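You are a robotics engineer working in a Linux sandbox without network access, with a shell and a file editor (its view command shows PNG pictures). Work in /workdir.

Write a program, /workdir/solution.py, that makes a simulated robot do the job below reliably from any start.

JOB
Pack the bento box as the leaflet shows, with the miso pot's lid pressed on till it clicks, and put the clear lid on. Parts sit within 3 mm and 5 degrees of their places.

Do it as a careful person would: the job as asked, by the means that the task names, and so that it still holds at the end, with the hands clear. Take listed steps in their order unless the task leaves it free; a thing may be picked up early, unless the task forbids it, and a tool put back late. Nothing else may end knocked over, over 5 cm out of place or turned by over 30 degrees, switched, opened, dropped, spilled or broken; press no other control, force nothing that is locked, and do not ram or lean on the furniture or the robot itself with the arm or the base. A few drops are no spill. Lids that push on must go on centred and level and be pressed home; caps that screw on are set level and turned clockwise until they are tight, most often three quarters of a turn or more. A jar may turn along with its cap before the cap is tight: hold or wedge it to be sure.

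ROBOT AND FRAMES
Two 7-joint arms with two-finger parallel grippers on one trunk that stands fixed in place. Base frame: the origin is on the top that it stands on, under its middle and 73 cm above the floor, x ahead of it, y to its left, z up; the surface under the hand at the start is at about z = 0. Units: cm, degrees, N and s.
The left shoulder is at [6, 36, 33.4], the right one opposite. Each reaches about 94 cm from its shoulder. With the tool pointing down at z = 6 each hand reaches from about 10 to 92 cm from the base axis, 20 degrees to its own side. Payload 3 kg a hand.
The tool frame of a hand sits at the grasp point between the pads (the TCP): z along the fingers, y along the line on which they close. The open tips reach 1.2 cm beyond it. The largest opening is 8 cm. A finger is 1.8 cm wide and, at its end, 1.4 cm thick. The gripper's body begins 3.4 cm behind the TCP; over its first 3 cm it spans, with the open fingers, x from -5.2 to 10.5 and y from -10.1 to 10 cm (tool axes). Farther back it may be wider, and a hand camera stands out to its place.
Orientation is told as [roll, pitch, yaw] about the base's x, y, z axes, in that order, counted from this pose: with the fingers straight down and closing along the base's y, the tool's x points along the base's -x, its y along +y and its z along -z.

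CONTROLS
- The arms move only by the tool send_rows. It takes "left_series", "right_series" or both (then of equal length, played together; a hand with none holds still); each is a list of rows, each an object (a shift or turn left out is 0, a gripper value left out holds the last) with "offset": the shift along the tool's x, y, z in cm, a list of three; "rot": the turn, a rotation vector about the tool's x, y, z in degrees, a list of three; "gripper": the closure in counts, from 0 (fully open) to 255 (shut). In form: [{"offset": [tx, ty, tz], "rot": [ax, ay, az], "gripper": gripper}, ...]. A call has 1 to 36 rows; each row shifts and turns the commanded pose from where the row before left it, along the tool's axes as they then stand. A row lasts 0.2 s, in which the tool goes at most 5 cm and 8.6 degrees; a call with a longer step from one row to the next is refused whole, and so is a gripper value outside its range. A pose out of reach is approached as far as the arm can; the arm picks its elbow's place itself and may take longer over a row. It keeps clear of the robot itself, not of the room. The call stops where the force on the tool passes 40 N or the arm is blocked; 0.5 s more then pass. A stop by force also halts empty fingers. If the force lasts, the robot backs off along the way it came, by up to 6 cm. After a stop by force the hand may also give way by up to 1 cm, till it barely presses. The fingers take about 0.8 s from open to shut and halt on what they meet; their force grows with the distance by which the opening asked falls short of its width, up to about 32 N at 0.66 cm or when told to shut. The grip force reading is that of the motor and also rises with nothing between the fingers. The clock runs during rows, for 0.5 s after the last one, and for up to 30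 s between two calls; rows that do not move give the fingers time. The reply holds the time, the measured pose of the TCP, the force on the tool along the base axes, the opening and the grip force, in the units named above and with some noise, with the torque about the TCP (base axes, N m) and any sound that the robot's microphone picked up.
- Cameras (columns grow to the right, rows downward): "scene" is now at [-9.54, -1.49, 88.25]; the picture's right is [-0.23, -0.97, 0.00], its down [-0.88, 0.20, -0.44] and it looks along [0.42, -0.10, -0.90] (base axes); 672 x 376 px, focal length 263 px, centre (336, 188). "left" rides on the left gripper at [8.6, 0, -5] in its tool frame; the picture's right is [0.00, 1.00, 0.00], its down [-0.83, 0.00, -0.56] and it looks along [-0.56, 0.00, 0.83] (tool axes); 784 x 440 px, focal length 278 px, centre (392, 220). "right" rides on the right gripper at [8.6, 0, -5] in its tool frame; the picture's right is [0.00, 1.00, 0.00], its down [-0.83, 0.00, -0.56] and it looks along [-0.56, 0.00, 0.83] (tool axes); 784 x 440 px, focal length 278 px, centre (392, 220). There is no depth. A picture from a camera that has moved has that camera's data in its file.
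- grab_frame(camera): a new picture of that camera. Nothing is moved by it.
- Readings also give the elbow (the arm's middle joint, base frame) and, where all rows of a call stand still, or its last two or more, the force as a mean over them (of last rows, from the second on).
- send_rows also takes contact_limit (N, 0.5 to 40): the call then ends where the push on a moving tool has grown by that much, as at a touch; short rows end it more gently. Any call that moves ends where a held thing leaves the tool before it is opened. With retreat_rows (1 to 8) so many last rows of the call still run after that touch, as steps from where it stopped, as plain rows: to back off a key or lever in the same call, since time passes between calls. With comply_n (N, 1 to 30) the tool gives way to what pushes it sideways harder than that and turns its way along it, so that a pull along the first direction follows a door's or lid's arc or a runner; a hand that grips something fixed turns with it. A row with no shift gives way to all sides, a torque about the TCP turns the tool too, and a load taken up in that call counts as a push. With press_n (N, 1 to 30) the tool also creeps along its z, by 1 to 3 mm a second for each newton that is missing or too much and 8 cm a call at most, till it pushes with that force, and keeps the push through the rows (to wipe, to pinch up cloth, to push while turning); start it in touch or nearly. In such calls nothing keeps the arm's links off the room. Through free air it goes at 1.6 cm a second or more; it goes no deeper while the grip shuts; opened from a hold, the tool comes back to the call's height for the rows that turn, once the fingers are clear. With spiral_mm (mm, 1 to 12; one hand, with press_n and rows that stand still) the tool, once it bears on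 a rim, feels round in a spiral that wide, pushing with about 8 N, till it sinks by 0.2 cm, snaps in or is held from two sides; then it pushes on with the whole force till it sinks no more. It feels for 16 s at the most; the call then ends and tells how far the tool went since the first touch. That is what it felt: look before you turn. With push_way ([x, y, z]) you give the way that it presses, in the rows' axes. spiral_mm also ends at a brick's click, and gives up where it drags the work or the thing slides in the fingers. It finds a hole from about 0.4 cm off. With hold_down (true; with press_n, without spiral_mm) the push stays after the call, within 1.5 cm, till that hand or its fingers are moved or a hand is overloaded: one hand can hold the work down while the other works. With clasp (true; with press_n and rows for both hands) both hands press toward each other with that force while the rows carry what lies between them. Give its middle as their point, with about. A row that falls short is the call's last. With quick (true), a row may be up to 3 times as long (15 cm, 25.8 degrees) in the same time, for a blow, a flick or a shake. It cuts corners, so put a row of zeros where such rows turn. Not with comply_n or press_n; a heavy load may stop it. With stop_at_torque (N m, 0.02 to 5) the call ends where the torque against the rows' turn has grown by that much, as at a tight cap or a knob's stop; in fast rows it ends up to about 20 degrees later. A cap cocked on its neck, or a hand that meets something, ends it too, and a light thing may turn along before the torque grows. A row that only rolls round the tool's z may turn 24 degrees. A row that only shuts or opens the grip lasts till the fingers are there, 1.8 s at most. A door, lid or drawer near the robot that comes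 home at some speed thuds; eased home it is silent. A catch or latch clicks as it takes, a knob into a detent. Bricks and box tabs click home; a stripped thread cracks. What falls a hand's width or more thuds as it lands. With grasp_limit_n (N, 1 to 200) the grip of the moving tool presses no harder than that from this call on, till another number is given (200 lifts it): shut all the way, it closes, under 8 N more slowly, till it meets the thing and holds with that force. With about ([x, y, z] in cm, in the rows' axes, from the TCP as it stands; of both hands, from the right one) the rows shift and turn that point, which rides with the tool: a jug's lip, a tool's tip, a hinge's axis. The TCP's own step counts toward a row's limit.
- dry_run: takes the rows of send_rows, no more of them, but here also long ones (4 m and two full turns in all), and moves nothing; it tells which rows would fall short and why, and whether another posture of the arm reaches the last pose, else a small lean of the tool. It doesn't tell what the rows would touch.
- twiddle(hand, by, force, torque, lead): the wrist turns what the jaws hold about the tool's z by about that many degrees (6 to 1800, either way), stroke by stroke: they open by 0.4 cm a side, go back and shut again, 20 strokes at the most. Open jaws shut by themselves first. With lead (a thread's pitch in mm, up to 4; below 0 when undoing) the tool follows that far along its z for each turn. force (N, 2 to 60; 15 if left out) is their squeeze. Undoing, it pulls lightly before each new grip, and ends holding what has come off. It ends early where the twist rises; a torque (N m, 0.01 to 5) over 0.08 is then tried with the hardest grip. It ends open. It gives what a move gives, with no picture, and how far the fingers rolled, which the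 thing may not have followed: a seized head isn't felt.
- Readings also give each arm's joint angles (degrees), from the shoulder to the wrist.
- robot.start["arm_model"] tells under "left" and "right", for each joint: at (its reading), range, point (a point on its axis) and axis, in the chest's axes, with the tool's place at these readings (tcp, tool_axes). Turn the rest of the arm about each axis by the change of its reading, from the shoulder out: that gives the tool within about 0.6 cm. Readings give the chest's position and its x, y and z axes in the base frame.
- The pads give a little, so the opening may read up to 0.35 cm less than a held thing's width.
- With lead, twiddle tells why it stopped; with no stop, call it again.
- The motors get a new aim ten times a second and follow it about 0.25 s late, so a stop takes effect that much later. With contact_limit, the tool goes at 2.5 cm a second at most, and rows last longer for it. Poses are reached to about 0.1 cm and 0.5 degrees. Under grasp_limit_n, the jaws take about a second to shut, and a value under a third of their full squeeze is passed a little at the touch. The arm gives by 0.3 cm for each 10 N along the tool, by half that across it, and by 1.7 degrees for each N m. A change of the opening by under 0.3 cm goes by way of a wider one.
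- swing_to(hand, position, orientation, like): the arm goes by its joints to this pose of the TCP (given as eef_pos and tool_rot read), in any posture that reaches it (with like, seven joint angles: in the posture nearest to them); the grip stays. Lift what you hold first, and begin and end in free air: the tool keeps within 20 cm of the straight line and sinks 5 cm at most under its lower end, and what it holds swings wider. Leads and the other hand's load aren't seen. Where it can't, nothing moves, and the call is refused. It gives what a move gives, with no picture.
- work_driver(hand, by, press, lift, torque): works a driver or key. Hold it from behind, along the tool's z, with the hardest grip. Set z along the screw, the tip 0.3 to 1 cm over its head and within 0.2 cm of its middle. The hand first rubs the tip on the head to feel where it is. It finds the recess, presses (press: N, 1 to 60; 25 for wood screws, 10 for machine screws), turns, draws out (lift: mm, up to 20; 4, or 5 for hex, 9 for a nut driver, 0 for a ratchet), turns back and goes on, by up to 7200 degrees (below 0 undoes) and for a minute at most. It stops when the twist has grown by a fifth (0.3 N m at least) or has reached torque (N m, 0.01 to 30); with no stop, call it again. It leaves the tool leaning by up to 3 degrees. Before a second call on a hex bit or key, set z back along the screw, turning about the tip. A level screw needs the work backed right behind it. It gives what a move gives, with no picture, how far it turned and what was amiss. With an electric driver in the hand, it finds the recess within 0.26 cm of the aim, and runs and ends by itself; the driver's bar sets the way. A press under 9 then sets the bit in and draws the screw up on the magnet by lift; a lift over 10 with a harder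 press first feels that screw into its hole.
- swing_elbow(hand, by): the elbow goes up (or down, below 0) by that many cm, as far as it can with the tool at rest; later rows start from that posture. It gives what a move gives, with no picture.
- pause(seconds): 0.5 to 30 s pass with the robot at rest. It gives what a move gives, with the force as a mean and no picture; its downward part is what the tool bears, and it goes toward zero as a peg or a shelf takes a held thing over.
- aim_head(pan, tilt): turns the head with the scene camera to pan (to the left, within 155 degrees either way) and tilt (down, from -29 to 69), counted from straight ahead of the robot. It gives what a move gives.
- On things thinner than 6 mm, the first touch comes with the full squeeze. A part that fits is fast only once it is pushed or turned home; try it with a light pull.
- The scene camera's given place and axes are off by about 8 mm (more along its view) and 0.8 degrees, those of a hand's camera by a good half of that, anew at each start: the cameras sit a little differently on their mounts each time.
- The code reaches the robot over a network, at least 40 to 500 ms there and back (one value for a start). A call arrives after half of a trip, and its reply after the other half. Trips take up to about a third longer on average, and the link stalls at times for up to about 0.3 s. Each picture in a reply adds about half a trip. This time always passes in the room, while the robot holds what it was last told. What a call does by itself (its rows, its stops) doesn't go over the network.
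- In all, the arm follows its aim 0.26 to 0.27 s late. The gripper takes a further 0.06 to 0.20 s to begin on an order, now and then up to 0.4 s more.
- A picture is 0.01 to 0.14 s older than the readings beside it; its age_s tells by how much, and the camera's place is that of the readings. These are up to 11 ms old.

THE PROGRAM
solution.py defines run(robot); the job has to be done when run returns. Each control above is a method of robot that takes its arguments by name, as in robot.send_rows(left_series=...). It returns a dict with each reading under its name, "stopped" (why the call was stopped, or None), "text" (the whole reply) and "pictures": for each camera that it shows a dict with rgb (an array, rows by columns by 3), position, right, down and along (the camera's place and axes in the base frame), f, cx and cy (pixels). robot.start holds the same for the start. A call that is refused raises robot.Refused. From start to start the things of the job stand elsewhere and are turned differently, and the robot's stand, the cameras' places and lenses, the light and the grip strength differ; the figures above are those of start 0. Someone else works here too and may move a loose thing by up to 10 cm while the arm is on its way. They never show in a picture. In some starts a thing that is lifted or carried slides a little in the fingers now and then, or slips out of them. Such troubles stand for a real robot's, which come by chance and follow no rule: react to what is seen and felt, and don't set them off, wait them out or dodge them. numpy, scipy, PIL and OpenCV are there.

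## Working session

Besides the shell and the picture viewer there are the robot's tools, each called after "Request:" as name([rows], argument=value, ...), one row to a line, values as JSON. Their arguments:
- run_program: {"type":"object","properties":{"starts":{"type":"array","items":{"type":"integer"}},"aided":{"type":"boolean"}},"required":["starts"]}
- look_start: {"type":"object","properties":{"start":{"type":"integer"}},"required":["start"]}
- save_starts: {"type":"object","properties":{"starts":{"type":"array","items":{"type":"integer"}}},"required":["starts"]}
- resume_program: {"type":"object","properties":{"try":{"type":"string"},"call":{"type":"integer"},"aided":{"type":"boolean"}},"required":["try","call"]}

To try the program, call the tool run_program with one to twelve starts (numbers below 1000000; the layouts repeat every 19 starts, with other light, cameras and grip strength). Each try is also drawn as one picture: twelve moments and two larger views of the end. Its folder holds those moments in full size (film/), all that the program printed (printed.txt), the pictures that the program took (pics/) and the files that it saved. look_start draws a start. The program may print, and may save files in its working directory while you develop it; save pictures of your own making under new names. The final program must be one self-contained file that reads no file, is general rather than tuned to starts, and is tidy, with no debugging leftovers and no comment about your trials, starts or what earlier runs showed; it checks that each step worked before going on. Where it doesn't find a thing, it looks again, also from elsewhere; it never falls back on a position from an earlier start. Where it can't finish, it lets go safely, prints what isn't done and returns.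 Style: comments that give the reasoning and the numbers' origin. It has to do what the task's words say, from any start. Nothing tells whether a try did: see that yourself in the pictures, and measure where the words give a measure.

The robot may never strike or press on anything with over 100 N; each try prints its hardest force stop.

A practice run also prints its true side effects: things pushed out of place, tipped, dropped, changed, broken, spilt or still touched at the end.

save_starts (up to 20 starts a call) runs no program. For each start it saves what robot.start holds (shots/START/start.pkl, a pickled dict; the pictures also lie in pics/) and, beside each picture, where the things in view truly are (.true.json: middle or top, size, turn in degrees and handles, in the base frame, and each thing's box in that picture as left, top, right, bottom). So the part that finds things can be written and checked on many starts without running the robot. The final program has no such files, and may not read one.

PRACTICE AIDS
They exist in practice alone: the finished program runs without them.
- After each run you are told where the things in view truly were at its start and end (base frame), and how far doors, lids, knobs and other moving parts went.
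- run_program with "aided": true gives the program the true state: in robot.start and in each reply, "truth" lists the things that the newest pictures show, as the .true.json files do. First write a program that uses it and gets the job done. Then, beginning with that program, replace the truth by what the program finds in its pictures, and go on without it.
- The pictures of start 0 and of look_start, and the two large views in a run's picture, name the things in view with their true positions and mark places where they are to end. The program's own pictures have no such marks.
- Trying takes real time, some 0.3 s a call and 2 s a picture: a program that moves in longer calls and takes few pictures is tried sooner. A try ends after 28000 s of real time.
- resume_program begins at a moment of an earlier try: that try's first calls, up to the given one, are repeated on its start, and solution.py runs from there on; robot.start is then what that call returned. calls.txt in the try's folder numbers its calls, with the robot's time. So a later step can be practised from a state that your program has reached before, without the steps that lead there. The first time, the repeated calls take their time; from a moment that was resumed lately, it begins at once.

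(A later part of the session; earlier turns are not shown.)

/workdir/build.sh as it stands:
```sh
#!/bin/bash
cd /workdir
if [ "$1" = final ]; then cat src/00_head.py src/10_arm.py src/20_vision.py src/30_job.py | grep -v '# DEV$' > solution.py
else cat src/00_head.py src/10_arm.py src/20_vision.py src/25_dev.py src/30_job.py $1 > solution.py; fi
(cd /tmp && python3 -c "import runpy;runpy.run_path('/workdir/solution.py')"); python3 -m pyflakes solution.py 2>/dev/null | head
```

```bash
cd /workdir; sed -n 1,480p src/30_job.py
```

```text
# ------------------------------------------------------------------ gripping

# tool: the tool's pose; width: of the thing between the fingers; opening: before closing.
Grip = namedtuple('Grip', 'arm tool width opening')
HOVER = 4.6   # the last look is taken from this far above a grip


def clearance(tool, opening, obstacles):
    """Least distance between the hand and the obstacles' points, or the board's level."""
    axes, blocks = tool_axes(*tool[3:]), hand_blocks(opening)
    lowest = tool[2] + np.minimum(blocks[:3, 0] * axes[2], blocks[:3, 1] * axes[2]).sum(1).min()
    points = (obstacles[np.hypot(*(obstacles[:, :2] - tool[:2]).T) < 15] - tool[:3]) @ axes
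    points[:, 1] = np.abs(points[:, 1])
    beyond = np.maximum(blocks[:, None, 0] - points, points - blocks[:, None, 1])
    gaps = np.linalg.norm(np.maximum(beyond, 0), axis=2) + np.minimum(beyond.max(2), 0)
    return min(gaps.min(initial=9.0), lowest - BOARD)


def wall_points(part, pose, inset=0.0):
    """Points all over a thing's sides."""
    a, b, height = np.array(part.size) - [2 * inset, 2 * inset, 0]
    if part is CLEAR_LID:
        height = 1.3
    if part.period == 180:
        corners = np.array([[a, b], [-a, b], [-a, -b], [a, -b], [a, b]]) / 2
        edge = np.vstack([np.linspace(p, q, int(apart(p, q) / 0.6) + 2)
                          for p, q in zip(corners, corners[1:])])
    else:
        edge = heading(np.arange(0, 360, 15)).T * a / 2
    return placed(pose, np.vstack([np.c_[edge, np.full(len(edge), z)] for z in np.arange(height, 0, -1.0)]))


def covers(part, pose, point, margin=0.0):
    """Whether a point lies within a thing's outline, seen from above."""
    x, y = relative(pose, np.r_[point[:2], 0, 0])[:2]
    if part.period != 180:
        return np.hypot(x, y) < part.size[0] / 2 + margin
    return abs(x) < part.size[0] / 2 + margin and abs(y) < part.size[1] / 2 + margin


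def tool_to_put(goal, held, like):
    """The tool's pose, near `like`, that brings a thing held at `held` (in its frame) to `goal`."""
    tool = np.r_[compose(goal, relative(held, np.zeros(4))), like[4:]]
    tool[3] = like[3] + wrap(tool[3] - like[3])
    return tool


# ------------------------------------------------------------------ the table

# Places from which the hand's camera looks down to search the table; the first
# three take in all of it, the others look past what the fingers may have hidden.
STATIONS = [(38, -5, 40), (40, -33, 34), (31, 20, 34),
            (46, 8, 34), (38, 28, 30), (46, -18, 32), (28, -32, 32), (22, 8, 30), (48, -40, 36)]
# Things that are easily told go first; a doubtful one can't then be taken to lie on them.
SEARCH_ORDER = (CLEAR_LID, POT_LID, GREEN_CUP, ORANGE_CUP, OMELETTE, SUSHI, RICE, POT,
                LONG_DIVIDER, SHORT_DIVIDER, TOMATO, MEATBALL)
SURE = 0.4    # likeness times the outline's support, above which a thing counts as seen


class Table:
    """What is where, as seen by the hands' cameras."""

    def __init__(self, robot):
        self.robot = robot
        self.arms = {side: Arm(robot, side) for side in ('right', 'left')}
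        self.mounts, self.colours = {}, {}
        self.arm = None      # the one at work; the other waits out of its way
        self.box = None
        self.things = []

    def look(self, load=3.3):
        arm = self.arm
        picture = self.robot.grab_frame(camera=arm.side)['pictures'][arm.side]
        view = View(picture, arm.at[:3], self.mounts.get(arm.side, np.zeros(6)), arm.opening, load * arm.holding)
        self.colours[arm.side] = table_colour(view, self.colours.get(arm.side))
        if self.colours[arm.side] is None:
            raise Trouble('the table is not to be seen')
        view.balance(self.colours[arm.side])
        return view

    def look_from(self, x, y, z, yaw=0.0, pitch=CAMERA_DOWN):
        """Looks with the camera there, or as near to that as the arm gets with ease."""
        arm = self.arm
        tool = tool_for_camera(x, y, z, yaw, pitch)
        tool[3] = arm.yaw_for(tool, yaw)
        arm.travel(arm.eased(tool), opening=None if arm.holding else 8)
        return self.look()

    def look_down_on(self, place, z, pitch=24.0):
        """Looks straight down on a place, with as little turning of the hand as will do.

        At the usual pitch the place shows well clear of the fingers.
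        """
        arm = self.arm
        if arm.holding:
            # A load is kept level, so the camera stands back instead.
            back = (z - RIM) * np.tan(np.radians(25.5 - arm.aim[4]))
            return self.look_from(*place[:2] - back * heading(arm.aim[3]), z, *arm.aim[3:5])

        def awkwardness(yaw):
            tool = tool_for_camera(*place[:2], z, yaw, pitch)
            return (abs(yaw - arm.aim[3]) + 60 * max(0, 3 - arm.ease(tool))
                    + 60 * max(0, 12 - arm.base_gap(tool)) + 20 * max(0, tool[0] - 48))
        yaws = [arm.aim[3], *arm.sign * np.arange(0.0, 181, 45)]
        return self.look_from(*place[:2], z, min(yaws, key=awkwardness), pitch)

    def use(self, arm):
        if arm is self.arm:
            return
        for other in self.arms.values():
            if other is not arm:
                other.park()
        self.arm = arm
        if self.box is None:
            # The hand starts above the leaflet, which stands 26 cm high.
            arm.move(raised(arm.aim, max(arm.aim[2], 34)))
        elif arm.side not in self.mounts:
            self.calibrate()

    def calibrate(self):
        """Finds how the camera really sits on the hand: it may be off by up to 1 cm.

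        Shifted views tell the camera's turn, turned views its shift.
        """
        s = self.arm.sign
        for _ in range(3):
            views = [self.look_from(self.box[0] + dx, self.box[1] + dy, *rest) for dx, dy, *rest in (
                (3, 14 * s, 27), (3, -14 * s, 27), (-6, 0, 20, 0, 0),
                (0, -11 * s, 19, 90 * s, 0), (9, 0, 20, 180 * s, 0))]
            mount, box, agreement = calibrate(views, self.box)
            note('calibrated', self.arm.side, mount, box, agreement)  # DEV
            # The box may have been moved between the pictures; one more has to bear them out.
            if agreement > 0.4:
                self.mounts[self.arm.side] = mount
                self.set_box(box)
                self.locate_box()
                if apart(box, self.box) < 0.25:
                    return
            else:
                self.find_box()
        raise Trouble('the box does not keep still enough to set the camera by')

    def packed(self, part):
        return next((thing for thing in self.things if thing.part is part and thing.place is not None), None)

    def seat(self, part):
        """The packed thing that `part` belongs in or on, if any."""
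        return self.packed(SEATS[part][0]) if part in SEATS else None

    def foot_height(self, view, part, pose):
        """What a thing stands on: its seat, the box's floor, the rack, the board or the table."""
        if part in (BOX, CLEAR_LID):
            return 0.0
        if self.seat(part) and apart(self.seat(part).pose, pose) < 1.5:
            return FLOOR + SEATS[part][1]
        if covers(BOX, self.box, pose):
            return FLOOR
        if part in DIVIDERS:
            return RACK
        around = view.project(pose[:3] * [1, 1, 0] + ring(*np.add(part.size[:2], 1.6), BOARD))[None]
        board, table = (view.sample(view.paint(paint), around).sum() for paint in ('board', 'table'))
        return BOARD if board > table else 0.0

    @staticmethod
    def measure(view, part, pose):
        """Fits a thing that is near `pose`. Gives its pose, and how sure it is to be there."""
        pose, agreement = fit(view, part, pose, (0, 1, 3) if part.period == 180 else (0, 1))
        if part is SUSHI:
            turn = filling_turn(view, pose)
            if turn is None:
                return pose, 0.0
            pose[3] += wrap(turn - pose[3])
        return pose, agreement * min(likeness(view, part, pose), 1)

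    def candidates(self, view, part, middle, radius):
        """(sureness, pose) of all that looks like `part` near a place, the surest first."""
        level = {BOX: 0, CLEAR_LID: 0, LONG_DIVIDER: RACK, SHORT_DIVIDER: RACK}.get(part, BOARD / 2)
        found = []
        for pose in matches(view, part, middle, radius, level):
            foot = self.foot_height(view, part, pose)
            ray = pose[:3] + [0, 0, part.size[2] * 0.7] - view.position
            pose[:3] += ray * (foot - level) / ray[2]
            pose, sureness = self.measure(view, part, pose)
            found.append((sureness, pose))
        return sorted(found, key=lambda entry: -entry[0])

    def taken(self, part, pose, but=None):
        """Whether this place is known to hold another thing that `part` doesn't stack with."""
        stacks = [{top, seat} for top, (seat, _) in SEATS.items()]
        return any(covers(thing.part, thing.pose, pose, 0.5) or covers(part, pose, thing.pose)
                   for thing in self.things
                   if thing is not but and not (thing.place is not None and {part, thing.part} in stacks))

    def believable(self, sureness, pose):
        """The box's walls mirror things, so it takes more to believe in one there."""
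        return sureness > SURE + 0.15 * covers(BOX, self.box, pose, 1.0)

    def find_box(self):
        for station in STATIONS:
            view = self.look_from(*station)
            for pose in matches(view, BOX, view.position, 22, 0)[:2]:
                # Till the camera is set, the box may seem 1 cm too high or too low.
                pose, agreement = fit(view, BOX, pose, (0, 1, 2, 3), 1.0)
                if agreement * likeness(view, BOX, pose) > 0.65:
                    self.set_box(pose * [1, 1, 0, 1])
                    return
        raise Trouble('the box is not to be found')

    def set_box(self, pose):
        """The box is the same both ways round; its x axis is taken to point to the right."""
        pose[3] = -90 + wrap(pose[3] + 90, 180)
        for thing in self.things:
            if covers(BOX, self.box, thing.pose):
                thing.pose = compose(pose, relative(self.box, thing.pose))
        self.box = pose

    def see_box(self, view):
        """Measures the box again. Tells whether the picture showed it well."""
        pose, sureness = fit(view, BOX, self.box, reach=0.5)
        if sureness < 0.55:
            for sureness, pose in self.candidates(view, BOX, self.box, 13)[:1]:
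                sureness -= 0.1
        note('   box', pose - self.box, sureness, DEV.error(BOX, pose))  # DEV
        if sureness >= 0.55:
            self.set_box(pose)
        return sureness >= 0.55

    def locate_box(self):
        """Measures the box with all of its rim in view, looking again if it has moved."""
        low = 31 if self.arm.holding else 26
        for z in (low, low + 9, low + 2):
            before = self.box
            if (self.see_box(self.look_down_on(self.box, z, CAMERA_DOWN))
                    and apart(before, self.box) < 2 and z < low + 9):
                return
        self.find_box()

    def box_still(self, view):
        """Whether a close, slanting picture (good to 0.2 cm) shows the box where it was."""
        pose, agreement = fit(view, BOX, self.box, reach=0.5, strict=False)
        note('   box still?', pose - self.box, agreement, DEV.error(BOX, self.box))  # DEV
        return agreement > 0.45 and apart(pose, self.box) < 0.3 and abs(pose[3] - self.box[3]) < 1.3

    def survey(self):
        """Finds all that is still to be packed, looking from one station after another."""
        wanted = [part for part, _ in LEAFLET]
        self.things = [thing for thing in self.things if thing.place is not None]
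        for thing in self.things:
            wanted.remove(thing.part)
        views = [self.look_from(*station) for station in STATIONS[:2]]
        for station in STATIONS[2:]:
            views.append(self.look_from(*station))
            for part in SEARCH_ORDER:
                found = [entry for view in views if part in wanted
                         for entry in self.candidates(view, part, view.position, 0.75 * view.position[2])]
                for sureness, pose in sorted(found, key=lambda entry: -entry[0]):
                    if part in wanted and not self.taken(part, pose) and self.believable(sureness, pose):
                        self.things.append(Thing(part, pose))
                        wanted.remove(part)
                        note('found', part.name, pose, sureness, DEV.error(part, pose))  # DEV
            if not wanted:
                return
            views = []
        raise Trouble('not found: ' + ', '.join(part.name for part in wanted))

    def seek(self, view, thing, radius):
        """(sureness, pose) of the best match for a thing near its last place that is not another thing."""
        return next((entry for entry in self.candidates(view, thing.part, thing.pose, radius)
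                     if not self.taken(thing.part, entry[1], thing)), (0.0, thing.pose))

    def see(self, view, thing, radius=13.0):
        """Measures a thing again, where it was or else near by. Tells whether it was seen."""
        part = thing.part
        pose, sureness = self.measure(view, part, thing.pose)
        if sureness < SURE + 0.15:
            other = self.seek(view, thing, radius)
            if other[0] > sureness + 0.1:
                sureness, pose = other
        note('   see', part.name, pose, '%.2f' % sureness, DEV.error(part, pose))  # DEV
        if sureness > SURE:
            pose[3] = thing.pose[3] + (wrap(pose[3] - thing.pose[3], part.period) if part.period else 0)
            thing.pose = pose
        return sureness > SURE

    def see_divider(self, thing):
        """Measures the loose dividers near this one. Tells whether it was seen.

        With an end hidden, one passes for the other; so each has to show both its ends.
        """
        around = thing.pose
        for back, z in ((3.5, 24), (7.0, 27), (0.5, 22)):
            view = self.look_from(around[0] - back, around[1], z, wrap(around[3] + 90, 180), 14)
            for divider in self.things:
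                if divider.part in DIVIDERS and divider.place is None:
                    poses = (between_ends(view, divider.part, pose)
                             for sureness, pose in self.candidates(view, divider.part, around, 13) if sureness > SURE)
                    pose = next((pose for pose in poses if pose is not None), None)
                    note('   ends', divider.part.name, None if pose is None else DEV.error(divider.part, pose))  # DEV
                    if pose is not None:
                        divider.pose = np.append(pose[:3], divider.pose[3] + wrap(pose[3] - divider.pose[3], 180))
            if thing.pose is not around:
                return True
        return False

    def inspect(self, thing):
        """Measures the box, then a thing in it (a ball with its cup) from above. Tells whether it was seen."""
        self.locate_box()
        # The lamp may glare in one picture, so the next is taken from a little aside.
        for shift, z in (((0, 0), 18), ((1.5, 1.5), 21), ((-1.5, -1.5), 17), ((0, 0), 24)):
            view = self.look_down_on(thing.pose[:2] + shift, z)
            if self.see(view, thing, 2.0):
                cup = self.seat(thing.part) if thing.part in BALLS else None
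                group = [thing, cup] if cup and self.see(view, cup, 2.0) else [thing]
                # The rim in the same picture cancels the arm's error, but the part
                # of it that shows from so near is too small to be trusted far.
                rim, agreement = fit(view, BOX, self.box, reach=0.2)
                note('   rim', rim - self.box, agreement)  # DEV
                if agreement > 0.3 and apart(rim, self.box) < 0.2 and abs(rim[3] - self.box[3]) < 0.6:
                    for each in group:
                        each.pose = compose(self.box, relative(rim, each.pose))
                return True
        return False

    def find(self, thing):
        """Looks for a thing that is not where it was: from above that place, then all over."""
        thing.place = None
        self.locate_box()
        sureness, pose = self.seek(self.look_down_on(thing.pose, 27), thing, 20)
        note('   FIND', thing.part.name, pose, sureness, DEV.error(thing.part, pose))  # DEV
        if self.believable(sureness, pose):
            thing.pose = pose
        else:
            self.survey()

    def obstacles(self, but):
        return np.vstack([wall_points(BOX, self.box), wall_points(BOX, self.box, 0.4)]
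                         + [wall_points(thing.part, thing.pose) for thing in self.things if thing is not but])

    def free_spots(self, thing):
        """Poses on the board or table, with room all round, where a thing can be set down."""
        view = self.look_from(32, 18, 30, self.arm.sign * 45.0)
        xs, ys = np.arange(12, 48, 0.25), np.arange(-30, 40, 0.25)
        spots = []
        for paint, z in (('board', BOARD), ('table', 0.0)):
            bare = cv2.blur(view.from_above(view.paint(paint) * view.clear, xs, ys, z), (3, 3)) > 0.5
            room = cv2.distanceTransform(np.pad(bare, 1).astype(np.uint8), cv2.DIST_L2, 5)[1:-1, 1:-1] * 0.25
            spots += [np.array([xs[i], ys[j], z, self.box[3]])
                      for i, j in np.argwhere(room[::6, ::6] > 3.6) * 6]
        return spots


# ------------------------------------------------------------------ the job

class Packer(Table):

    def __init__(self, robot):
        super().__init__(robot)
        self.origin = None     # the grip by which the load was taken up
        self.capped = False    # whether the pot's lid has clicked
        self.corrections = 0   # how often a packed thing has been touched again

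    def grips(self, arm, thing, pitches, deepest):
        """Ways for this arm to grip a thing from above, clear of all else."""
        part, pose = thing.part, thing.pose
        obstacles = self.obstacles(thing)
        tight = covers(BOX, self.box, pose)
        if part is CLEAR_LID:
            turns = {turn: (6.0, 1.2)[turn % 180 == 0] for turn in (0, 90, 180, 270)}
        elif part.period == 180:
            turns = {turn: part.size[turn % 180 == 0] for turn in (0, 90, 180, 270)}
        else:
            turns = {turn: part.size[1] for turn in range(0, 360, 15)}
        # In the box there may be room only for a shallower, narrower grip.
        sizes = [(bite, spare) for bite in np.arange(deepest, 0.24, -0.15)[:9 if tight else 1]
                 for spare in ((2.0,) if part is CLEAR_LID else (1.4, 0.8, 0.45))]
        for pitch, (turn, width) in product(pitches, turns.items()):
            for bite, spare in sizes if width < 7 else []:
                height = part.size[2] - bite + TIP * np.cos(np.radians(pitch))
                tool = np.r_[compose(pose, np.array([0, 0, height, turn])), pitch, 0]
                tool[:2] += heading(tool[3]) * 0.8 * np.sin(np.radians(pitch))
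                tool[3] = arm.yaw_for(tool, tool[3])
                if min(arm.ease(tool), arm.ease(raised(tool, TRAVEL + 1)), arm.base_gap(tool) - 9.5) < 0:
                    break
                shifted = (tool + np.r_[shift * heading(tool[3] + 90), 0, 0, 0, 0]
                           for shift in ((0, 0.1, -0.1, 0.2, -0.2) if tight else (0,)))
                tool = next((t for t in shifted if clearance(t, width + spare, obstacles) > 0.11), None)
                if tool is not None:
                    yield Grip(arm, tool, width, width + spare)
                    break

    def puts(self, grip, thing, goal):
        """Poses of the tool that set the thing at `goal`, the fingers closing across the box."""
        part, held = thing.part, relative(grip.tool[:4], thing.pose)
        if part.period == 0:
            yaws = [goal[3] + held[3], goal[3] + held[3] + 180]
        elif part is CLEAR_LID or part in DIVIDERS or abs(wrap(held[3], 180)) < 1:
            yaws = [goal[3], goal[3] + 180][:360 // part.period]
        else:
            yaws = []
        if part is OMELETTE and yaws:
            yaws = [thing.pose[3] + wrap(goal[3] - thing.pose[3], 180)]
        for yaw in yaws:
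            tool = tool_to_put(np.append(goal[:3], yaw), held, grip.tool)
            tool[3] = grip.arm.yaw_for(tool, tool[3])
            yield tool

    def effort(self, grip, put):
        """How awkward a grip and its put are; infinite if out of reach."""
        arm, tool = grip.arm, grip.tool
        ease = min(arm.ease(pose) for pose in (tool, put, raised(put, max(put[2], TRAVEL + 1))))
        if ease < 0:
            return np.inf
        cost = (60 * (arm.side == 'left') + 2 * abs(tool[4]) - 30 * (grip.opening - grip.width)
                + 60 * max(0, 2 - ease) + 30 * max(0, 11.5 - arm.base_gap(tool))
                + 0.2 * abs(put[3] - tool[3]) + 0.2 * abs(put[3] - 90 * arm.sign))
        # Beyond the box stands the leaflet: there the hand's long side is kept
        # parallel to it, and the camera toward the robot.
        if tool[0] > self.box[0] + 10 and abs(tool[1] - self.box[1]) < 24 and tool[2] < 3:
            cost += 1.5 * abs(wrap(tool[3]))
        return cost

    def choose(self, options):
        """The easiest of the (grip, put) options that the robot confirms to be in reach."""
        ranked = sorted(((self.effort(*option), k) for k, option in enumerate(options)))
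        for cost, k in ranked[:20]:
            grip, put = options[k]
            if cost < np.inf:
                arm = grip.arm
                self.use(arm)
                if arm.can_follow(*arm.route(arm.aim, grip.tool), *arm.route(grip.tool, put)):
                    return grip, put
                note('   no', arm.side, grip.tool, put, arm.base_gap(grip.tool))  # DEV
        return None

    def plan(self, thing, goal):
        """A grip, where to bring it, and whether that is the goal or a stop on the way."""
        part = thing.part
        pitches = (0, 15, 25, 33, 40) if part is CLEAR_LID else (0,)
        # The fingers don't fit into a cup, and a fall of over 2 mm rolls the lumpy meatball
        # over. So it is held as high as will do: 1.2 mm higher, it would work its way out.
        bite = 1.24 if part is MEATBALL and not thing.fallen else part.bite
        choice = self.choose([(grip, put) for arm in self.arms.values()
                              for grip in self.grips(arm, thing, pitches, bite)
                              for put in self.puts(grip, thing, goal)])
        if choice:
            return *choice, True
        # No upright hand gets both ends. It is fetched with a leaning one, and set
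        # down, square to the box, at a spot that both hands reach upright.
        spots = sorted(self.free_spots(thing), key=lambda spot: apart(spot, thing.pose) + 3 * sum(
            max(0, 3 - arm.ease(np.r_[spot[:2], TRAVEL + 1, 90 * arm.sign, 0, 0])) * 10 for arm in self.arms.values()))
        obstacles, options = self.obstacles(thing), []
        for arm in self.arms.values():
            for grip in self.grips(arm, thing, (0, -10, -18, -25, -31, 15, 30, 40), part.bite):
                held = relative(grip.tool[:4], thing.pose)
                for spot in spots[:12:3]:
                    put = tool_to_put(spot if part.period else np.append(spot[:3], thing.pose[3]), held, grip.tool)
                    put[3] = arm.yaw_for(put, put[3])
                    if clearance(put, grip.opening, obstacles) > 0.3:
                        options.append((grip, put))
                        break
        choice = self.choose(options)
        if not choice:
            raise Trouble(f'the {part.name} is out of reach')
        return *choice, False

    def sight(self, thing, grip):
        """Brings the hand over a thing. Gives the grip's pose, or None if the thing has moved."""
        arm, part, planned = self.arm, thing.part, thing.pose.copy()
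        # A long thing, or one in the box, shows well only from above; the close
        # look then just has to tell that nothing has moved since.
        large, boxed = part.size[0] > 10, covers(BOX, self.box, planned)
        seen = True
        if part in DIVIDERS:
            seen = self.see_divider(thing)
        elif large:
            seen = self.see(self.look_from(*planned[:2], 24, wrap(planned[3] + 90, 180)), thing)
        elif boxed:
            seen = self.inspect(thing)
        if seen and apart(thing.pose, planned) < 1.0:
            tool = tool_to_put(thing.pose, relative(grip.tool[:4], planned), grip.tool)
```

```bash
cd /workdir; sed -n 481,954p src/30_job.py
```

```text
            if not arm.travel(raised(tool, max(tool[2] + HOVER, 7.2)), opening=grip.opening):
                arm.lift_elbow(0)
                return None
            view = self.look()
            if not boxed and (large or not self.see(view, thing)):
                # A look too slanting to measure by may still show the outline where it was.
                pose, agreement = fit(view, part, thing.pose, reach=0.3)
                note('   hover', relative(thing.pose, pose), agreement)  # DEV
                aside = abs(relative(thing.pose, pose)[1]) if large else apart(thing.pose, pose)
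                seen = agreement > 0.25 and aside < 0.35
        if not seen:
            self.find(thing)
        elif apart(thing.pose, planned) < 1.0 and abs(thing.pose[3] - planned[3]) < 10:
            return tool_to_put(thing.pose, relative(grip.tool[:4], planned), grip.tool)
        return None

    def take(self, thing, grip):
        """Grips a thing. Gives its pose in the tool's frame, or None if it has to be planned anew."""
        arm, part = self.arm, thing.part
        tool = self.sight(thing, grip)
        if tool is None:
            return None
        if abs(arm.opening - grip.opening) > 0.12:
            arm.open_to(grip.opening)
        # In the box the fingers first have to pass between wall and divider.
        boxed = covers(BOX, self.box, thing.pose)
        above = raised(tool, RIM + TIP + 0.2 if boxed else tool[2] + part.bite + 0.5)
        if (arm.feel_to(above) and arm.trim(above, 0.05 if boxed else 0.12)
                and (arm.feel_to(tool) or arm.at[2] < tool[2] + 0.2 or arm.feel_to(tool))):
            arm.trim(tool, 0.15, 0.05 if part is MEATBALL else 0.12)
            arm.shut(part.force)
            note('   shut', arm.at - tool, arm.opening)  # DEV
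            # The pads give, so the opening reads up to 0.35 less than the width.
            arm.holding = max(grip.width - 0.5, 0.15) < arm.opening < grip.width + 0.25
        if not arm.holding:
            note('   MISSED', arm.at - tool, arm.opening, DEV.mark(self, 'missed'))  # DEV
            arm.open_to(grip.opening)
            arm.rise()
            self.find(thing)
            return None
        # The fingers have centred and squared it; along them it is where it was seen.
        held, level = relative(arm.at[:4], thing.pose), arm.at[2]
        held[1] = 0
        if part.period == 180:
            held[3] -= wrap(held[3], 90)
        if part is CLEAR_LID:
            self.draw_out(thing)
        self.origin = grip._replace(tool=raised(arm.at, level))
        thing.pose = compose(self.origin.tool[:4], held)
        return held

    def draw_out(self, thing):
        """An arm's base bulges to 10 cm from its axis, and would catch the edge of what lies under it."""
        arm, edge = self.arm, wall_points(thing.part, thing.pose)[:, :2]
        away = min((point - shoulder[:2] for point in edge for shoulder in SHOULDERS.values()), key=np.linalg.norm)
        if np.linalg.norm(away) < 10.7:
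            shift = heading(bearing(away)) * 10.7 - away
            arm.move(raised(arm.aim, arm.aim[2] + 0.3), arm.aim + np.r_[shift, 0.3, 0, 0, 0], step=0.4)

    def hangs_level(self, held):
        """Whether the clear lid is seen to hang level. Sets its height and turn in `held` to those seen."""
        tool = self.arm.at[:4]
        pose, agreement = fit(self.look(), CLEAR_LID, compose(tool, held), (0, 1, 2, 3), 0.5, strict=False)
        note('   hangs', relative(tool, pose) - held, agreement, DEV.slide(self.arm, CLEAR_LID, held))  # DEV
        if agreement > 0.3:
            held[2:] = relative(tool, pose)[2:]
        return agreement > 0.3

    def lift(self, height):
        """Raises the load gently and straight up, so that it doesn't swing in the light grip."""
        arm = self.arm
        return arm.move(raised(arm.aim, height), step=0.5) and arm.holding

    def carry(self, part, held, place, put):
        """Carries the load over its place in the box, wherever that is by then.

        Gives the tool's pose that sets it down, or None if it did not get there.
        """
        arm = self.arm
        height = RIM + (4.0 if part is CLEAR_LID else 1.3) - held[2]
        if not self.lift(height) or part is CLEAR_LID and not self.hangs_level(held):
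            return None
        for fresh in (False, True):
            tool = tool_to_put(compose(self.box, place), held, put)
            if not (arm.travel(raised(tool, height), height, step=1.5) and arm.holding):
                return None
            if part is CLEAR_LID:
                # The box can't be measured through it.
                return tool_to_put(compose(self.box, place), held, put) if self.hangs_level(held) else None
            if fresh or self.box_still(self.look()):
                note('   carried', arm.opening, None if fresh else DEV.slide(arm, part, held))  # DEV
                return tool
            self.locate_box()

    def bring(self, thing, place):
        """One attempt to bring a thing to its place in the box. Tells whether it was put there."""
        part = thing.part
        grip, put, direct = self.plan(thing, compose(self.box, place))
        note('BRING', part.name, thing.pose, grip.arm.side, grip.tool, '%.2f' % grip.opening, 'put', put, direct, self.arm.joints[2])  # DEV
        # The plan has settled which way round the thing goes in.
        end = compose(put[:4], relative(grip.tool[:4], thing.pose))
        place = np.append(place[:3], end[3] - self.box[3])
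        held = self.take(thing, grip)
        if held is None:
            return False
        arm, done = self.arm, False
        # It stays level if the hand keeps the pitch at which it really gripped.
        put[4] = arm.at[4]
        if direct:
            for _ in range(1 if part is CLEAR_LID else 2):
                tool = self.carry(part, held, place, put)
                done = tool is not None and self.put_in(part, tool)
                if done or tool is None or not arm.holding:
                    break
                note('   BLOCKED', arm.at - tool, DEV.mark(self, 'blocked'))  # DEV
                arm.move(raised(arm.aim, tool[2] - place[2] + RIM + 1.5), step=2.0)
                if part is not CLEAR_LID:
                    self.locate_box()
        else:
            tool = tool_to_put(end, held, put)
            if (self.lift(TRAVEL) and arm.travel(raised(tool, TRAVEL), step=1.5)
                    and self.set_down(tool, 0)):
                thing.pose = end
                return False
        if done:
            thing.pose = compose(self.box, place)
        elif arm.holding:
            self.put_back()
            self.locate_box()
        else:
            note('   LOST', arm.at, arm.opening, DEV.mark(self, 'lost'))  # DEV
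            thing.pose[:2], thing.fallen = arm.at[:2], True
            arm.rise()
            self.find(thing)
        return done

    def put_in(self, part, tool):
        """Lowers the load into its place and lets go. Keeps hold of it if it is blocked."""
        if part in DIVIDERS:
            return self.slot_in(part, tool)
        if part is POT_LID and not self.capped:
            return self.cap(tool)
        if part is CLEAR_LID:
            return self.cover(tool)
        if part in BALLS:
            # The tips have to stay clear of the cup's rim, or they would drag it as they open.
            return self.set_down(tool, max(CUP_RIM + TIP + 0.07 - tool[2], 0), level=0.05)
        return self.set_down(tool, part.drop)

    def release(self, by=None):
        """Opens no wider than there is room for in the box, and lifts the hand clear."""
        arm = self.arm
        arm.open_to(arm.opening + (by or (0.38 if arm.opening > 4 else 0.8)))
        arm.rise()

    def set_down(self, tool, drop, level=0.12):
        arm = self.arm
        low, near = raised(tool, tool[2] + drop), raised(tool, tool[2] + drop + 0.4)
        if arm.feel_to(near) and arm.trim(near, 0.1) and arm.feel_to(low, step=0.25):
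            arm.trim(low, 0.06, level)
        note('   down', arm.at - tool)  # DEV
        # A thing that has slid down in the fingers lands early; what
        # else it could come down on is at least 2 cm higher.
        if not arm.holding or arm.at[2] > near[2] + 0.4:
            return False
        self.release()
        return True

    def put_back(self):
        """Sets the load down where it was taken from."""
        arm, tool = self.arm, self.origin.tool
        note('   PUT BACK')  # DEV
        arm.travel(raised(tool, TRAVEL + 1), step=3.0)
        arm.feel_to(raised(tool, tool[2] + 3))
        arm.trim(raised(tool, tool[2] + 3))
        arm.feel_to(tool)
        self.release()

    def press(self, spot, top, force):
        """Presses on a top with the shut finger tips. Gives how much too high they found it."""
        arm = self.arm
        # A leaning hand touches with the lower edge of its tips, which are 1.8 wide.
        tip = tool_axes(*arm.aim[3:]) @ [-0.9 * np.clip(arm.aim[4] / 10, -1, 1), 0, TIP]
        tool = np.r_[np.append(spot[:2], top) - tip, arm.aim[3:]]
        arm.move(raised(tool, arm.aim[2]), opening=0)
        arm.shut(200)
        arm.feel_to(raised(tool, tool[2] - 0.6), 3, 0.3)
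        arm.feel_to(raised(tool, tool[2] - 1.6), force, 0.2)
        excess = arm.at[2] - tool[2]
        note('   pressed', excess)  # DEV
        arm.rise()
        return excess

    def slot_in(self, part, tool):
        """A divider has only 1 mm of play at each end, so it goes in one end first.

        That end is dipped below the rim and slid against the wall, which nudges the light
        box along; the other end then has all the play. The gap between the ribs is felt for.
        """
        arm = self.arm
        along, across = (np.append(heading(tool[3] + turn), 0) for turn in (0, 90))
        corner = np.append(self.box[:2], FLOOR) + part.size[0] / 2 * along

        def pose(slide, height, tilt=0.0, aside=0.0):
            tilted = swung(tool, corner, tilt * across)
            tilted[:3] += slide * along + aside * across + [0, 0, height - FLOOR]
            return tilted

        def reach(goal):
            # A push of over 3 N on an end would turn the divider in the fingers.
            free = arm.feel_to(goal, 2.2, 0.3) or arm.feel_to(goal, 2.2, 0.3)
            note('   slot', free, (arm.at - goal)[:3] @ np.array([along, across, [0, 0, 1]]).T, '%.2f' % (arm.at - goal)[3])  # DEV
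            return arm.holding and abs(arm.at[2] - goal[2]) < 0.25
        above, dipped = pose(-0.27, RIM + 0.9, 4), RIM - 0.4
        if not (reach(above) and arm.trim(above, 0.05) and reach(pose(-0.27, dipped, 4))
                and reach(pose(0.22, dipped, 4)) and reach(pose(0.22, dipped))):
            return False
        # The short one is held right above the long one, which the finger tips must not reach.
        lowest = FLOOR if part is LONG_DIVIDER else FLOOR + part.bite + 0.15
        for aside in (0, 0.1, -0.1, 0.2, -0.2):
            note('   aside', aside)  # DEV
            if aside:
                reach(pose(0.14, dipped + 0.1, 0, aside))
                arm.trim(pose(0.14, dipped + 0.1, 0, aside), 0.05)
            if reach(pose(0.14, lowest + 0.7, 0, aside)):
                arm.feel_to(pose(0.14, lowest, 0, aside), 2.2, 0.3)
                self.release()
                if self.press(arm.at, FLOOR + part.size[2], 6) > 0.3:
                    raise Trouble(f'the {part.name} has jammed')
                return True
        return False

    def cap(self, tool):
        """Presses the pot's lid on, and keeps hold of it till it has clicked.

        It drops over the neck within 1 mm, and under 12 N mostly draws the light pot in from 3 mm.
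        """
        arm, pot = self.arm, self.seat(POT_LID)
        clicks, height = arm.clicks, arm.aim[2]
        for radius, turn in ((0, 0), *product((0.15, 0.3), (0, 180, 90, 270))):
            # The pot shows just below the lid; a try that failed may have moved it.
            seen, agreement = fit(self.look(load=1.5), POT, pot.pose, (0, 1))
            note('   pot', seen - pot.pose, agreement, DEV.error(POT, seen))  # DEV
            if agreement > 0.6:
                tool[:2] += seen[:2] - pot.pose[:2]
                pot.pose = seen
            above = tool + np.r_[radius * heading(tool[3] + turn), 1.3, 0, 0, 0]
            if not (arm.feel_to(above) and arm.trim(above, 0.05) and arm.holding):
                return False
            arm.feel_to(raised(above, tool[2] - 0.3), 2, 0.15)
            note('   lid touch', radius, turn, arm.at - tool, arm.clicks)  # DEV
            arm.feel_to(raised(above, tool[2] - 1.0), 12 + 20 * radius, 0.15)
            if arm.clicks > clicks:
                self.capped = True
                self.release()
                return True
            arm.move(raised(arm.aim, height), step=1.0)
        return False

    def cover(self, tool):
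        """The clear lid has about 1 mm of play each way, so it goes on one corner first.

        That corner is hooked over the box's from outside and drawn in, which squares the
        light box in it; the other two sides then have all the play as they come down.
        """
        arm = self.arm
        along, across = (np.append(heading(self.box[3] + turn), 0) for turn in (0, 90))
        corner = placed(self.box, [-12.3, 9.3, COVERED])

        def pose(out, height, end=0.0, side=0.0):
            """`end` and `side` are tilts; 2.5 and 3.2 degrees lift the far skirts by 1 cm."""
            tilted = swung(tool, corner, -end * across - side * along)
            tilted[:3] += out * (across - along) + [0, 0, height - COVERED]
            return tilted
        above = pose(0.45, RIM + 0.6, 2.5, 3.2)
        if not (arm.feel_to(above) and arm.trim(above, 0.08)):
            return False
        # It keeps drawing as it levels out, or the joints' slip of 1 mm would use up the play.
        for stage in ((0.45, RIM - 0.5, 2.5, 3.2), (-0.3, RIM - 0.5, 2.5, 3.2), (-0.42, RIM - 0.5, 2.5),
                      (-0.54, RIM - 0.5), (-0.58, COVERED + 0.2), (-0.5, COVERED - 0.1)):
            free = arm.feel_to(pose(*stage), 5, 0.15)
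            note('   cover', stage, free, arm.at - pose(*stage), arm.force)  # DEV
            if not arm.holding or arm.at[2] > pose(*stage)[2] + 0.3:
                return False
        home = arm.at.copy()
        self.release(2.0)
        # With one side still on the rim, the handle would stand 0.5 higher.
        excess = self.press(self.box[:2] + home[:2] - tool[:2], COVERED + CLEAR_LID.size[2], 12)
        if excess > 0.25:
            arm.move(raised(home, arm.aim[2]), opening=self.origin.opening)
            arm.feel_to(raised(home, home[2] + excess))
            arm.shut(CLEAR_LID.force)
            arm.holding = arm.opening > 0.5
        return abs(excess) <= 0.25

    def reach_in(self, thing, level, opening, turn=0.0):
        """Brings the finger tips to just above `level` over a thing in the box.

        They close across the box, turned by `turn`. Gives the pose that
        has them at that level, or None if they did not get there.
        """
        def pose(arm):
            yaw = arm.yaw_for(thing.pose, self.box[3] + 90 + 90 * arm.sign) + turn
            return np.r_[thing.pose[:2], level + TIP, yaw, 0, 0]
        self.use(min(self.arms.values(),
                     key=lambda arm: (arm.ease(raised(pose(arm), TRAVEL)) < 0, arm is not self.arm)))
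        self.corrections += 1
        arm, tool = self.arm, pose(self.arm)
        near = raised(tool, tool[2] + 0.45)
        if arm.travel(raised(tool, TRAVEL), opening=opening) and arm.feel_to(near) and arm.trim(near, 0.08):
            return tool
        return None

    def nudge(self, thing, place):
        """Sets right a thing that is a little off: the finger tips press on its top and slide it.

        There is hardly room to grip it again, and the pads hold better than the lacquer does.
        """
        part, goal = thing.part, compose(self.box, place)
        turn = wrap(goal[3] - thing.pose[3], part.period) if part.period else 0.0
        note('   NUDGE', part.name, relative(self.box, goal)[:2] - relative(self.box, thing.pose)[:2], '%.1f' % turn)  # DEV
        # A cup is pressed on both sides of its rim.
        tool = self.reach_in(thing, place[2] + part.size[2], 3.9 if part in CUPS else 0, -turn / 2)
        if tool is not None and not self.arm.feel_to(raised(tool, tool[2] - 0.45), 2, 0.15):
            self.arm.drag(np.r_[goal[:2] - thing.pose[:2], 0, turn, 0, 0], 3)
            thing.pose = np.r_[goal[:3], thing.pose[3] + turn]
        else:  # DEV
            note('   NO NUDGE', self.arm.at)  # DEV
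        self.arm.rise()

    def shift_ball(self, thing, goal, turn):
        """A ball only rocks when its top is dragged, so it is pinched just above its cup's rim.

        That is above its middle, where more than 3 N would squeeze it out of the fingers.
        """
        note('   PINCH', thing.part.name, relative(self.box, goal)[:2] - relative(self.box, thing.pose)[:2], turn)  # DEV
        tool, arm = self.reach_in(thing, CUP_RIM + 0.07, 3.9, turn), self.arm
        if tool is not None:
            arm.feel_to(tool, 2, 0.15)
            arm.trim(tool, 0.12, 0.05)
            arm.shut(2.5)
            # The fingers have centred it; along them it is where it was seen.
            along = heading(arm.at[3])
            first = arm.opening  # DEV
            end = np.r_[goal[:2] - along * ((thing.pose[:2] - arm.at[:2]) @ along), arm.at[2:]]
            # It is lifted, or it would take its cup along.
            aim, height = arm.aim + end - arm.at, arm.aim[2] + 0.35
            arm.move(raised(arm.aim, height), raised(aim, height), raised(aim, height), aim, step=0.15, contact_limit=2)
            arm.trim(end, 0.1)
            note('   pinched', first, arm.opening, arm.at - end)  # DEV
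            arm.open_to(3.9)
            thing.pose = np.append(goal[:2], thing.pose[2:])
        arm.rise()

    def offset(self, thing, place):
        """How far (cm, degrees) a thing is known to be from a place in the box."""
        offset, period = relative(self.box, thing.pose) - place, thing.part.period
        return np.hypot(*offset[:2]), abs(wrap(offset[3], period)) if period else 0.0

    def within_nudge(self, thing, place):
        part = thing.part
        if part in (*DIVIDERS, CLEAR_LID, POT) or part is POT_LID and not self.capped:
            return False
        shift, turn = self.offset(thing, place)
        return shift < 1.5 and abs(thing.pose[2] - place[2]) < 0.3 and (turn < 30 or part is SUSHI)

    def settle(self, thing, place, demand=0.6):
        """Nudges a thing till it is seen within the share `demand` of 3 mm and 5 degrees of its place."""
        part = thing.part
        # Ribs hold the dividers and the rim holds the clear lid; touch has shown them to be home.
        if part in DIVIDERS or part is CLEAR_LID:
            self.locate_box() if part in DIVIDERS else self.look_down_on(self.box, 28, CAMERA_DOWN)  # DEV
            note('RESULT', part.name, 'true', DEV.result(part, thing.pose, place, self.box))  # DEV
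            return True
        # The pictures are good to 0.5 mm and a nudge to 1 mm; the demand eases with each try.
        for attempt, share in enumerate(np.linspace(max(demand, 0.72 * (part in BALLS)), 0.9, 8)):
            if not self.inspect(thing):
                self.find(thing)
                return False
            shift, turn = self.offset(thing, place)
            note('RESULT', part.name, (relative(self.box, thing.pose) - place)[:2], '%.2f %.1f' % (shift, turn), 'true', DEV.result(part, thing.pose, place, self.box))  # DEV
            if not (self.within_nudge(thing, place) or part is POT):
                return False
            if part in BALLS:
                if self.settle_ball(thing, place, 0.3 * share, attempt):
                    return True
            elif part is POT:
                # The fingers keep off the open pot: it is set right by its lid.
                return shift < 0.7
            elif max(shift / 0.3, turn / 5) < share:
                return True
            else:
                self.nudge(thing, place)
        return False

    def settle_ball(self, ball, place, limit, attempt):
        """Tells whether a ball and its cup are within `limit` of their place and of each other.

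        If not, the ball is set into the cup's middle, or the cup is nudged with the ball in it.
        """
        cup = self.seat(ball.part)
        between = relative(self.box, ball.pose) - relative(self.box, cup.pose)
        note('RESULT', cup.part.name, (relative(self.box, cup.pose) - place)[:2], 'd', between[:2], 'true', DEV.result(cup.part, cup.pose, cup.place, self.box))  # DEV
        # The meatball may keep rolling onto another of its lumps; the two then share what is left.
        if apart(ball.pose, cup.pose) > (limit if attempt < 4 else 1.6 * limit):
            self.shift_ball(ball, cup.pose, (0, 25, -25)[attempt % 3])
        elif max(self.offset(each, place)[0] for each in (ball, cup)) > limit:
            self.nudge(cup, cup.place - between * [0.5, 0.5, 0, 0])
            ball.pose = compose(self.box, place + between * [0.5, 0.5, 0, 0])
        else:
            return True
        return False

    def pack_one(self, part, place):
        for attempt in range(8):
            self.arm.lift_elbow()
            thing = min((thing for thing in self.things if thing.part is part and thing.place is None),
                        key=lambda thing: apart(thing.pose, compose(self.box, place)))
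            aim = place
            if part in BALLS or part is POT_LID and not self.capped:
                # It goes to where its seat really is, which a try that failed may have moved.
                if attempt:
                    self.inspect(self.seat(part))
                aim = np.r_[relative(self.box, self.seat(part).pose)[:2], place[2:]]
            if (self.within_nudge(thing, place) or self.bring(thing, aim)) and self.settle(thing, place):
                thing.place = place
                return
        raise Trouble(f'the {part.name} could not be packed')

    def review(self):
        """Before the lid goes on, the food is looked over till none has had to be touched."""
        for demand in (0.68, 0.76, 0.84, 0.9):
            note('REVIEW')  # DEV
            before = self.corrections
            # The cups are looked at with their balls, the pot by its lid.
            for thing in [thing for thing in self.things
                          if thing.place is not None and thing.part not in (*DIVIDERS, *CUPS, POT)]:
                place = thing.place
                if not self.settle(thing, place, demand):
                    thing.place = None
                    self.corrections += 1
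                    self.pack_one(thing.part, place)
            if self.corrections == before:
                break
        self.locate_box()

    def pack(self):
        self.use(self.arms['right'])
        self.find_box()
        self.calibrate()
        self.survey()
        for part, place in LEAFLET:
            if part is CLEAR_LID:
                self.review()
            self.pack_one(part, np.array(place, float))

    def withdraw(self):
        if self.arm.holding:
            self.put_back()
        self.arm.park()


def run(robot):
    robot = DEV.wrap(robot)  # DEV
    packer = Packer(robot)
    try:
        packer.pack()
    except (Trouble, robot.Refused) as trouble:
        steps = [part.name for part, _ in LEAFLET]
        for thing in packer.things:
            if thing.place is not None:
                steps.remove(thing.part.name)
        print(f'Stopped: {trouble}. Not done: {", ".join(steps)}.')
    packer.withdraw()
```

```bash
cd /workdir; ./build.sh final; wc -l solution.py; cp solution.py /tmp/solution_safe_037.py; cp -r src /tmp/src_before_037
```

```text
1756 solution.py
```

Request:
run_program(starts=[100])

```text
start 100: the program ran to its end; ended at 202 s after 121 calls; force stops 0; side effects: none; picture: runs/037_start100/film.png
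truly, at the start (base frame, cm): bento box middle [26.1, -3.8, 2.4], turned -98.0 degrees; long divider middle [51.3, -34.8, 2.9], turned -81.0 degrees; short divider middle [47.7, -35.4, 2.9], turned -81.0 degrees; rice roll middle [33.4, 32.9, 2.3], turned -83.0 degrees; rice roll middle [34.1, 26.5, 2.3], turned -83.0 degrees; rice roll middle [34.9, 20.0, 2.3], turned -83.0 degrees; omelette slice middle [26.0, 25.5, 2.0], turned -83.0 degrees; omelette slice middle [26.8, 19.0, 2.0], turned -83.0 degrees; sushi roll middle [18.7, 24.6, 2.1], turned -83.0 degrees; sushi roll middle [19.5, 18.1, 2.1], turned -83.0 degrees; cherry tomato middle [17.9, 31.3, 2.1], turned -83.0 degrees; meatball middle [25.2, 32.1, 2.2], turned -83.0 degrees; green side cup middle [43.9, 8.4, 1.0], turned -115.0 degrees; orange side cup middle [41.9, -1.2, 1.0], turned -98.0 degrees; miso pot middle [43.3, -7.1, 1.3], turned -82.0 degrees; bento lid middle [26.5, -35.1, 1.7], turned -78.0 degrees
truly, at the end (base frame, cm): bento box middle [25.8, -3.8, 2.4], turned -98.0 degrees; long divider middle [25.8, -3.7, 2.4], turned -98.0 degrees; short divider middle [25.8, -3.7, 2.4], turned -8.0 degrees; rice roll middle [33.4, 32.9, 2.3], turned -83.0 degrees; rice roll middle [34.1, 26.5, 2.3], turned -83.0 degrees; rice roll middle [32.5, 21.9, 2.3], turned -84.0 degrees; omelette slice middle [26.0, 25.5, 2.0], turned -83.0 degrees; omelette slice middle [26.8, 19.0, 2.0], turned -83.0 degrees; sushi roll middle [18.7, 24.6, 2.1], turned -83.0 degrees; sushi roll middle [19.5, 18.1, 2.1], turned -83.0 degrees; cherry tomato middle [17.9, 31.3, 2.1], turned -83.0 degrees; meatball middle [25.2, 32.1, 2.2], turned -83.0 degrees; green side cup middle [43.9, 8.4, 1.0], turned -115.0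 degrees; orange side cup middle [41.9, -1.2, 1.0], turned -98.0 degrees; miso pot middle [43.3, -7.1, 1.3], turned -82.0 degrees; bento lid middle [26.5, -35.1, 1.7], turned -78.0 degrees
Stopped: the rice roll is out of reach. Not done: rice roll, rice roll, rice roll, omelette slice, omelette slice, orange side cup, green side cup, meatball, cherry tomato, sushi roll, sushi roll, miso pot, pot lid, bento lid.
```

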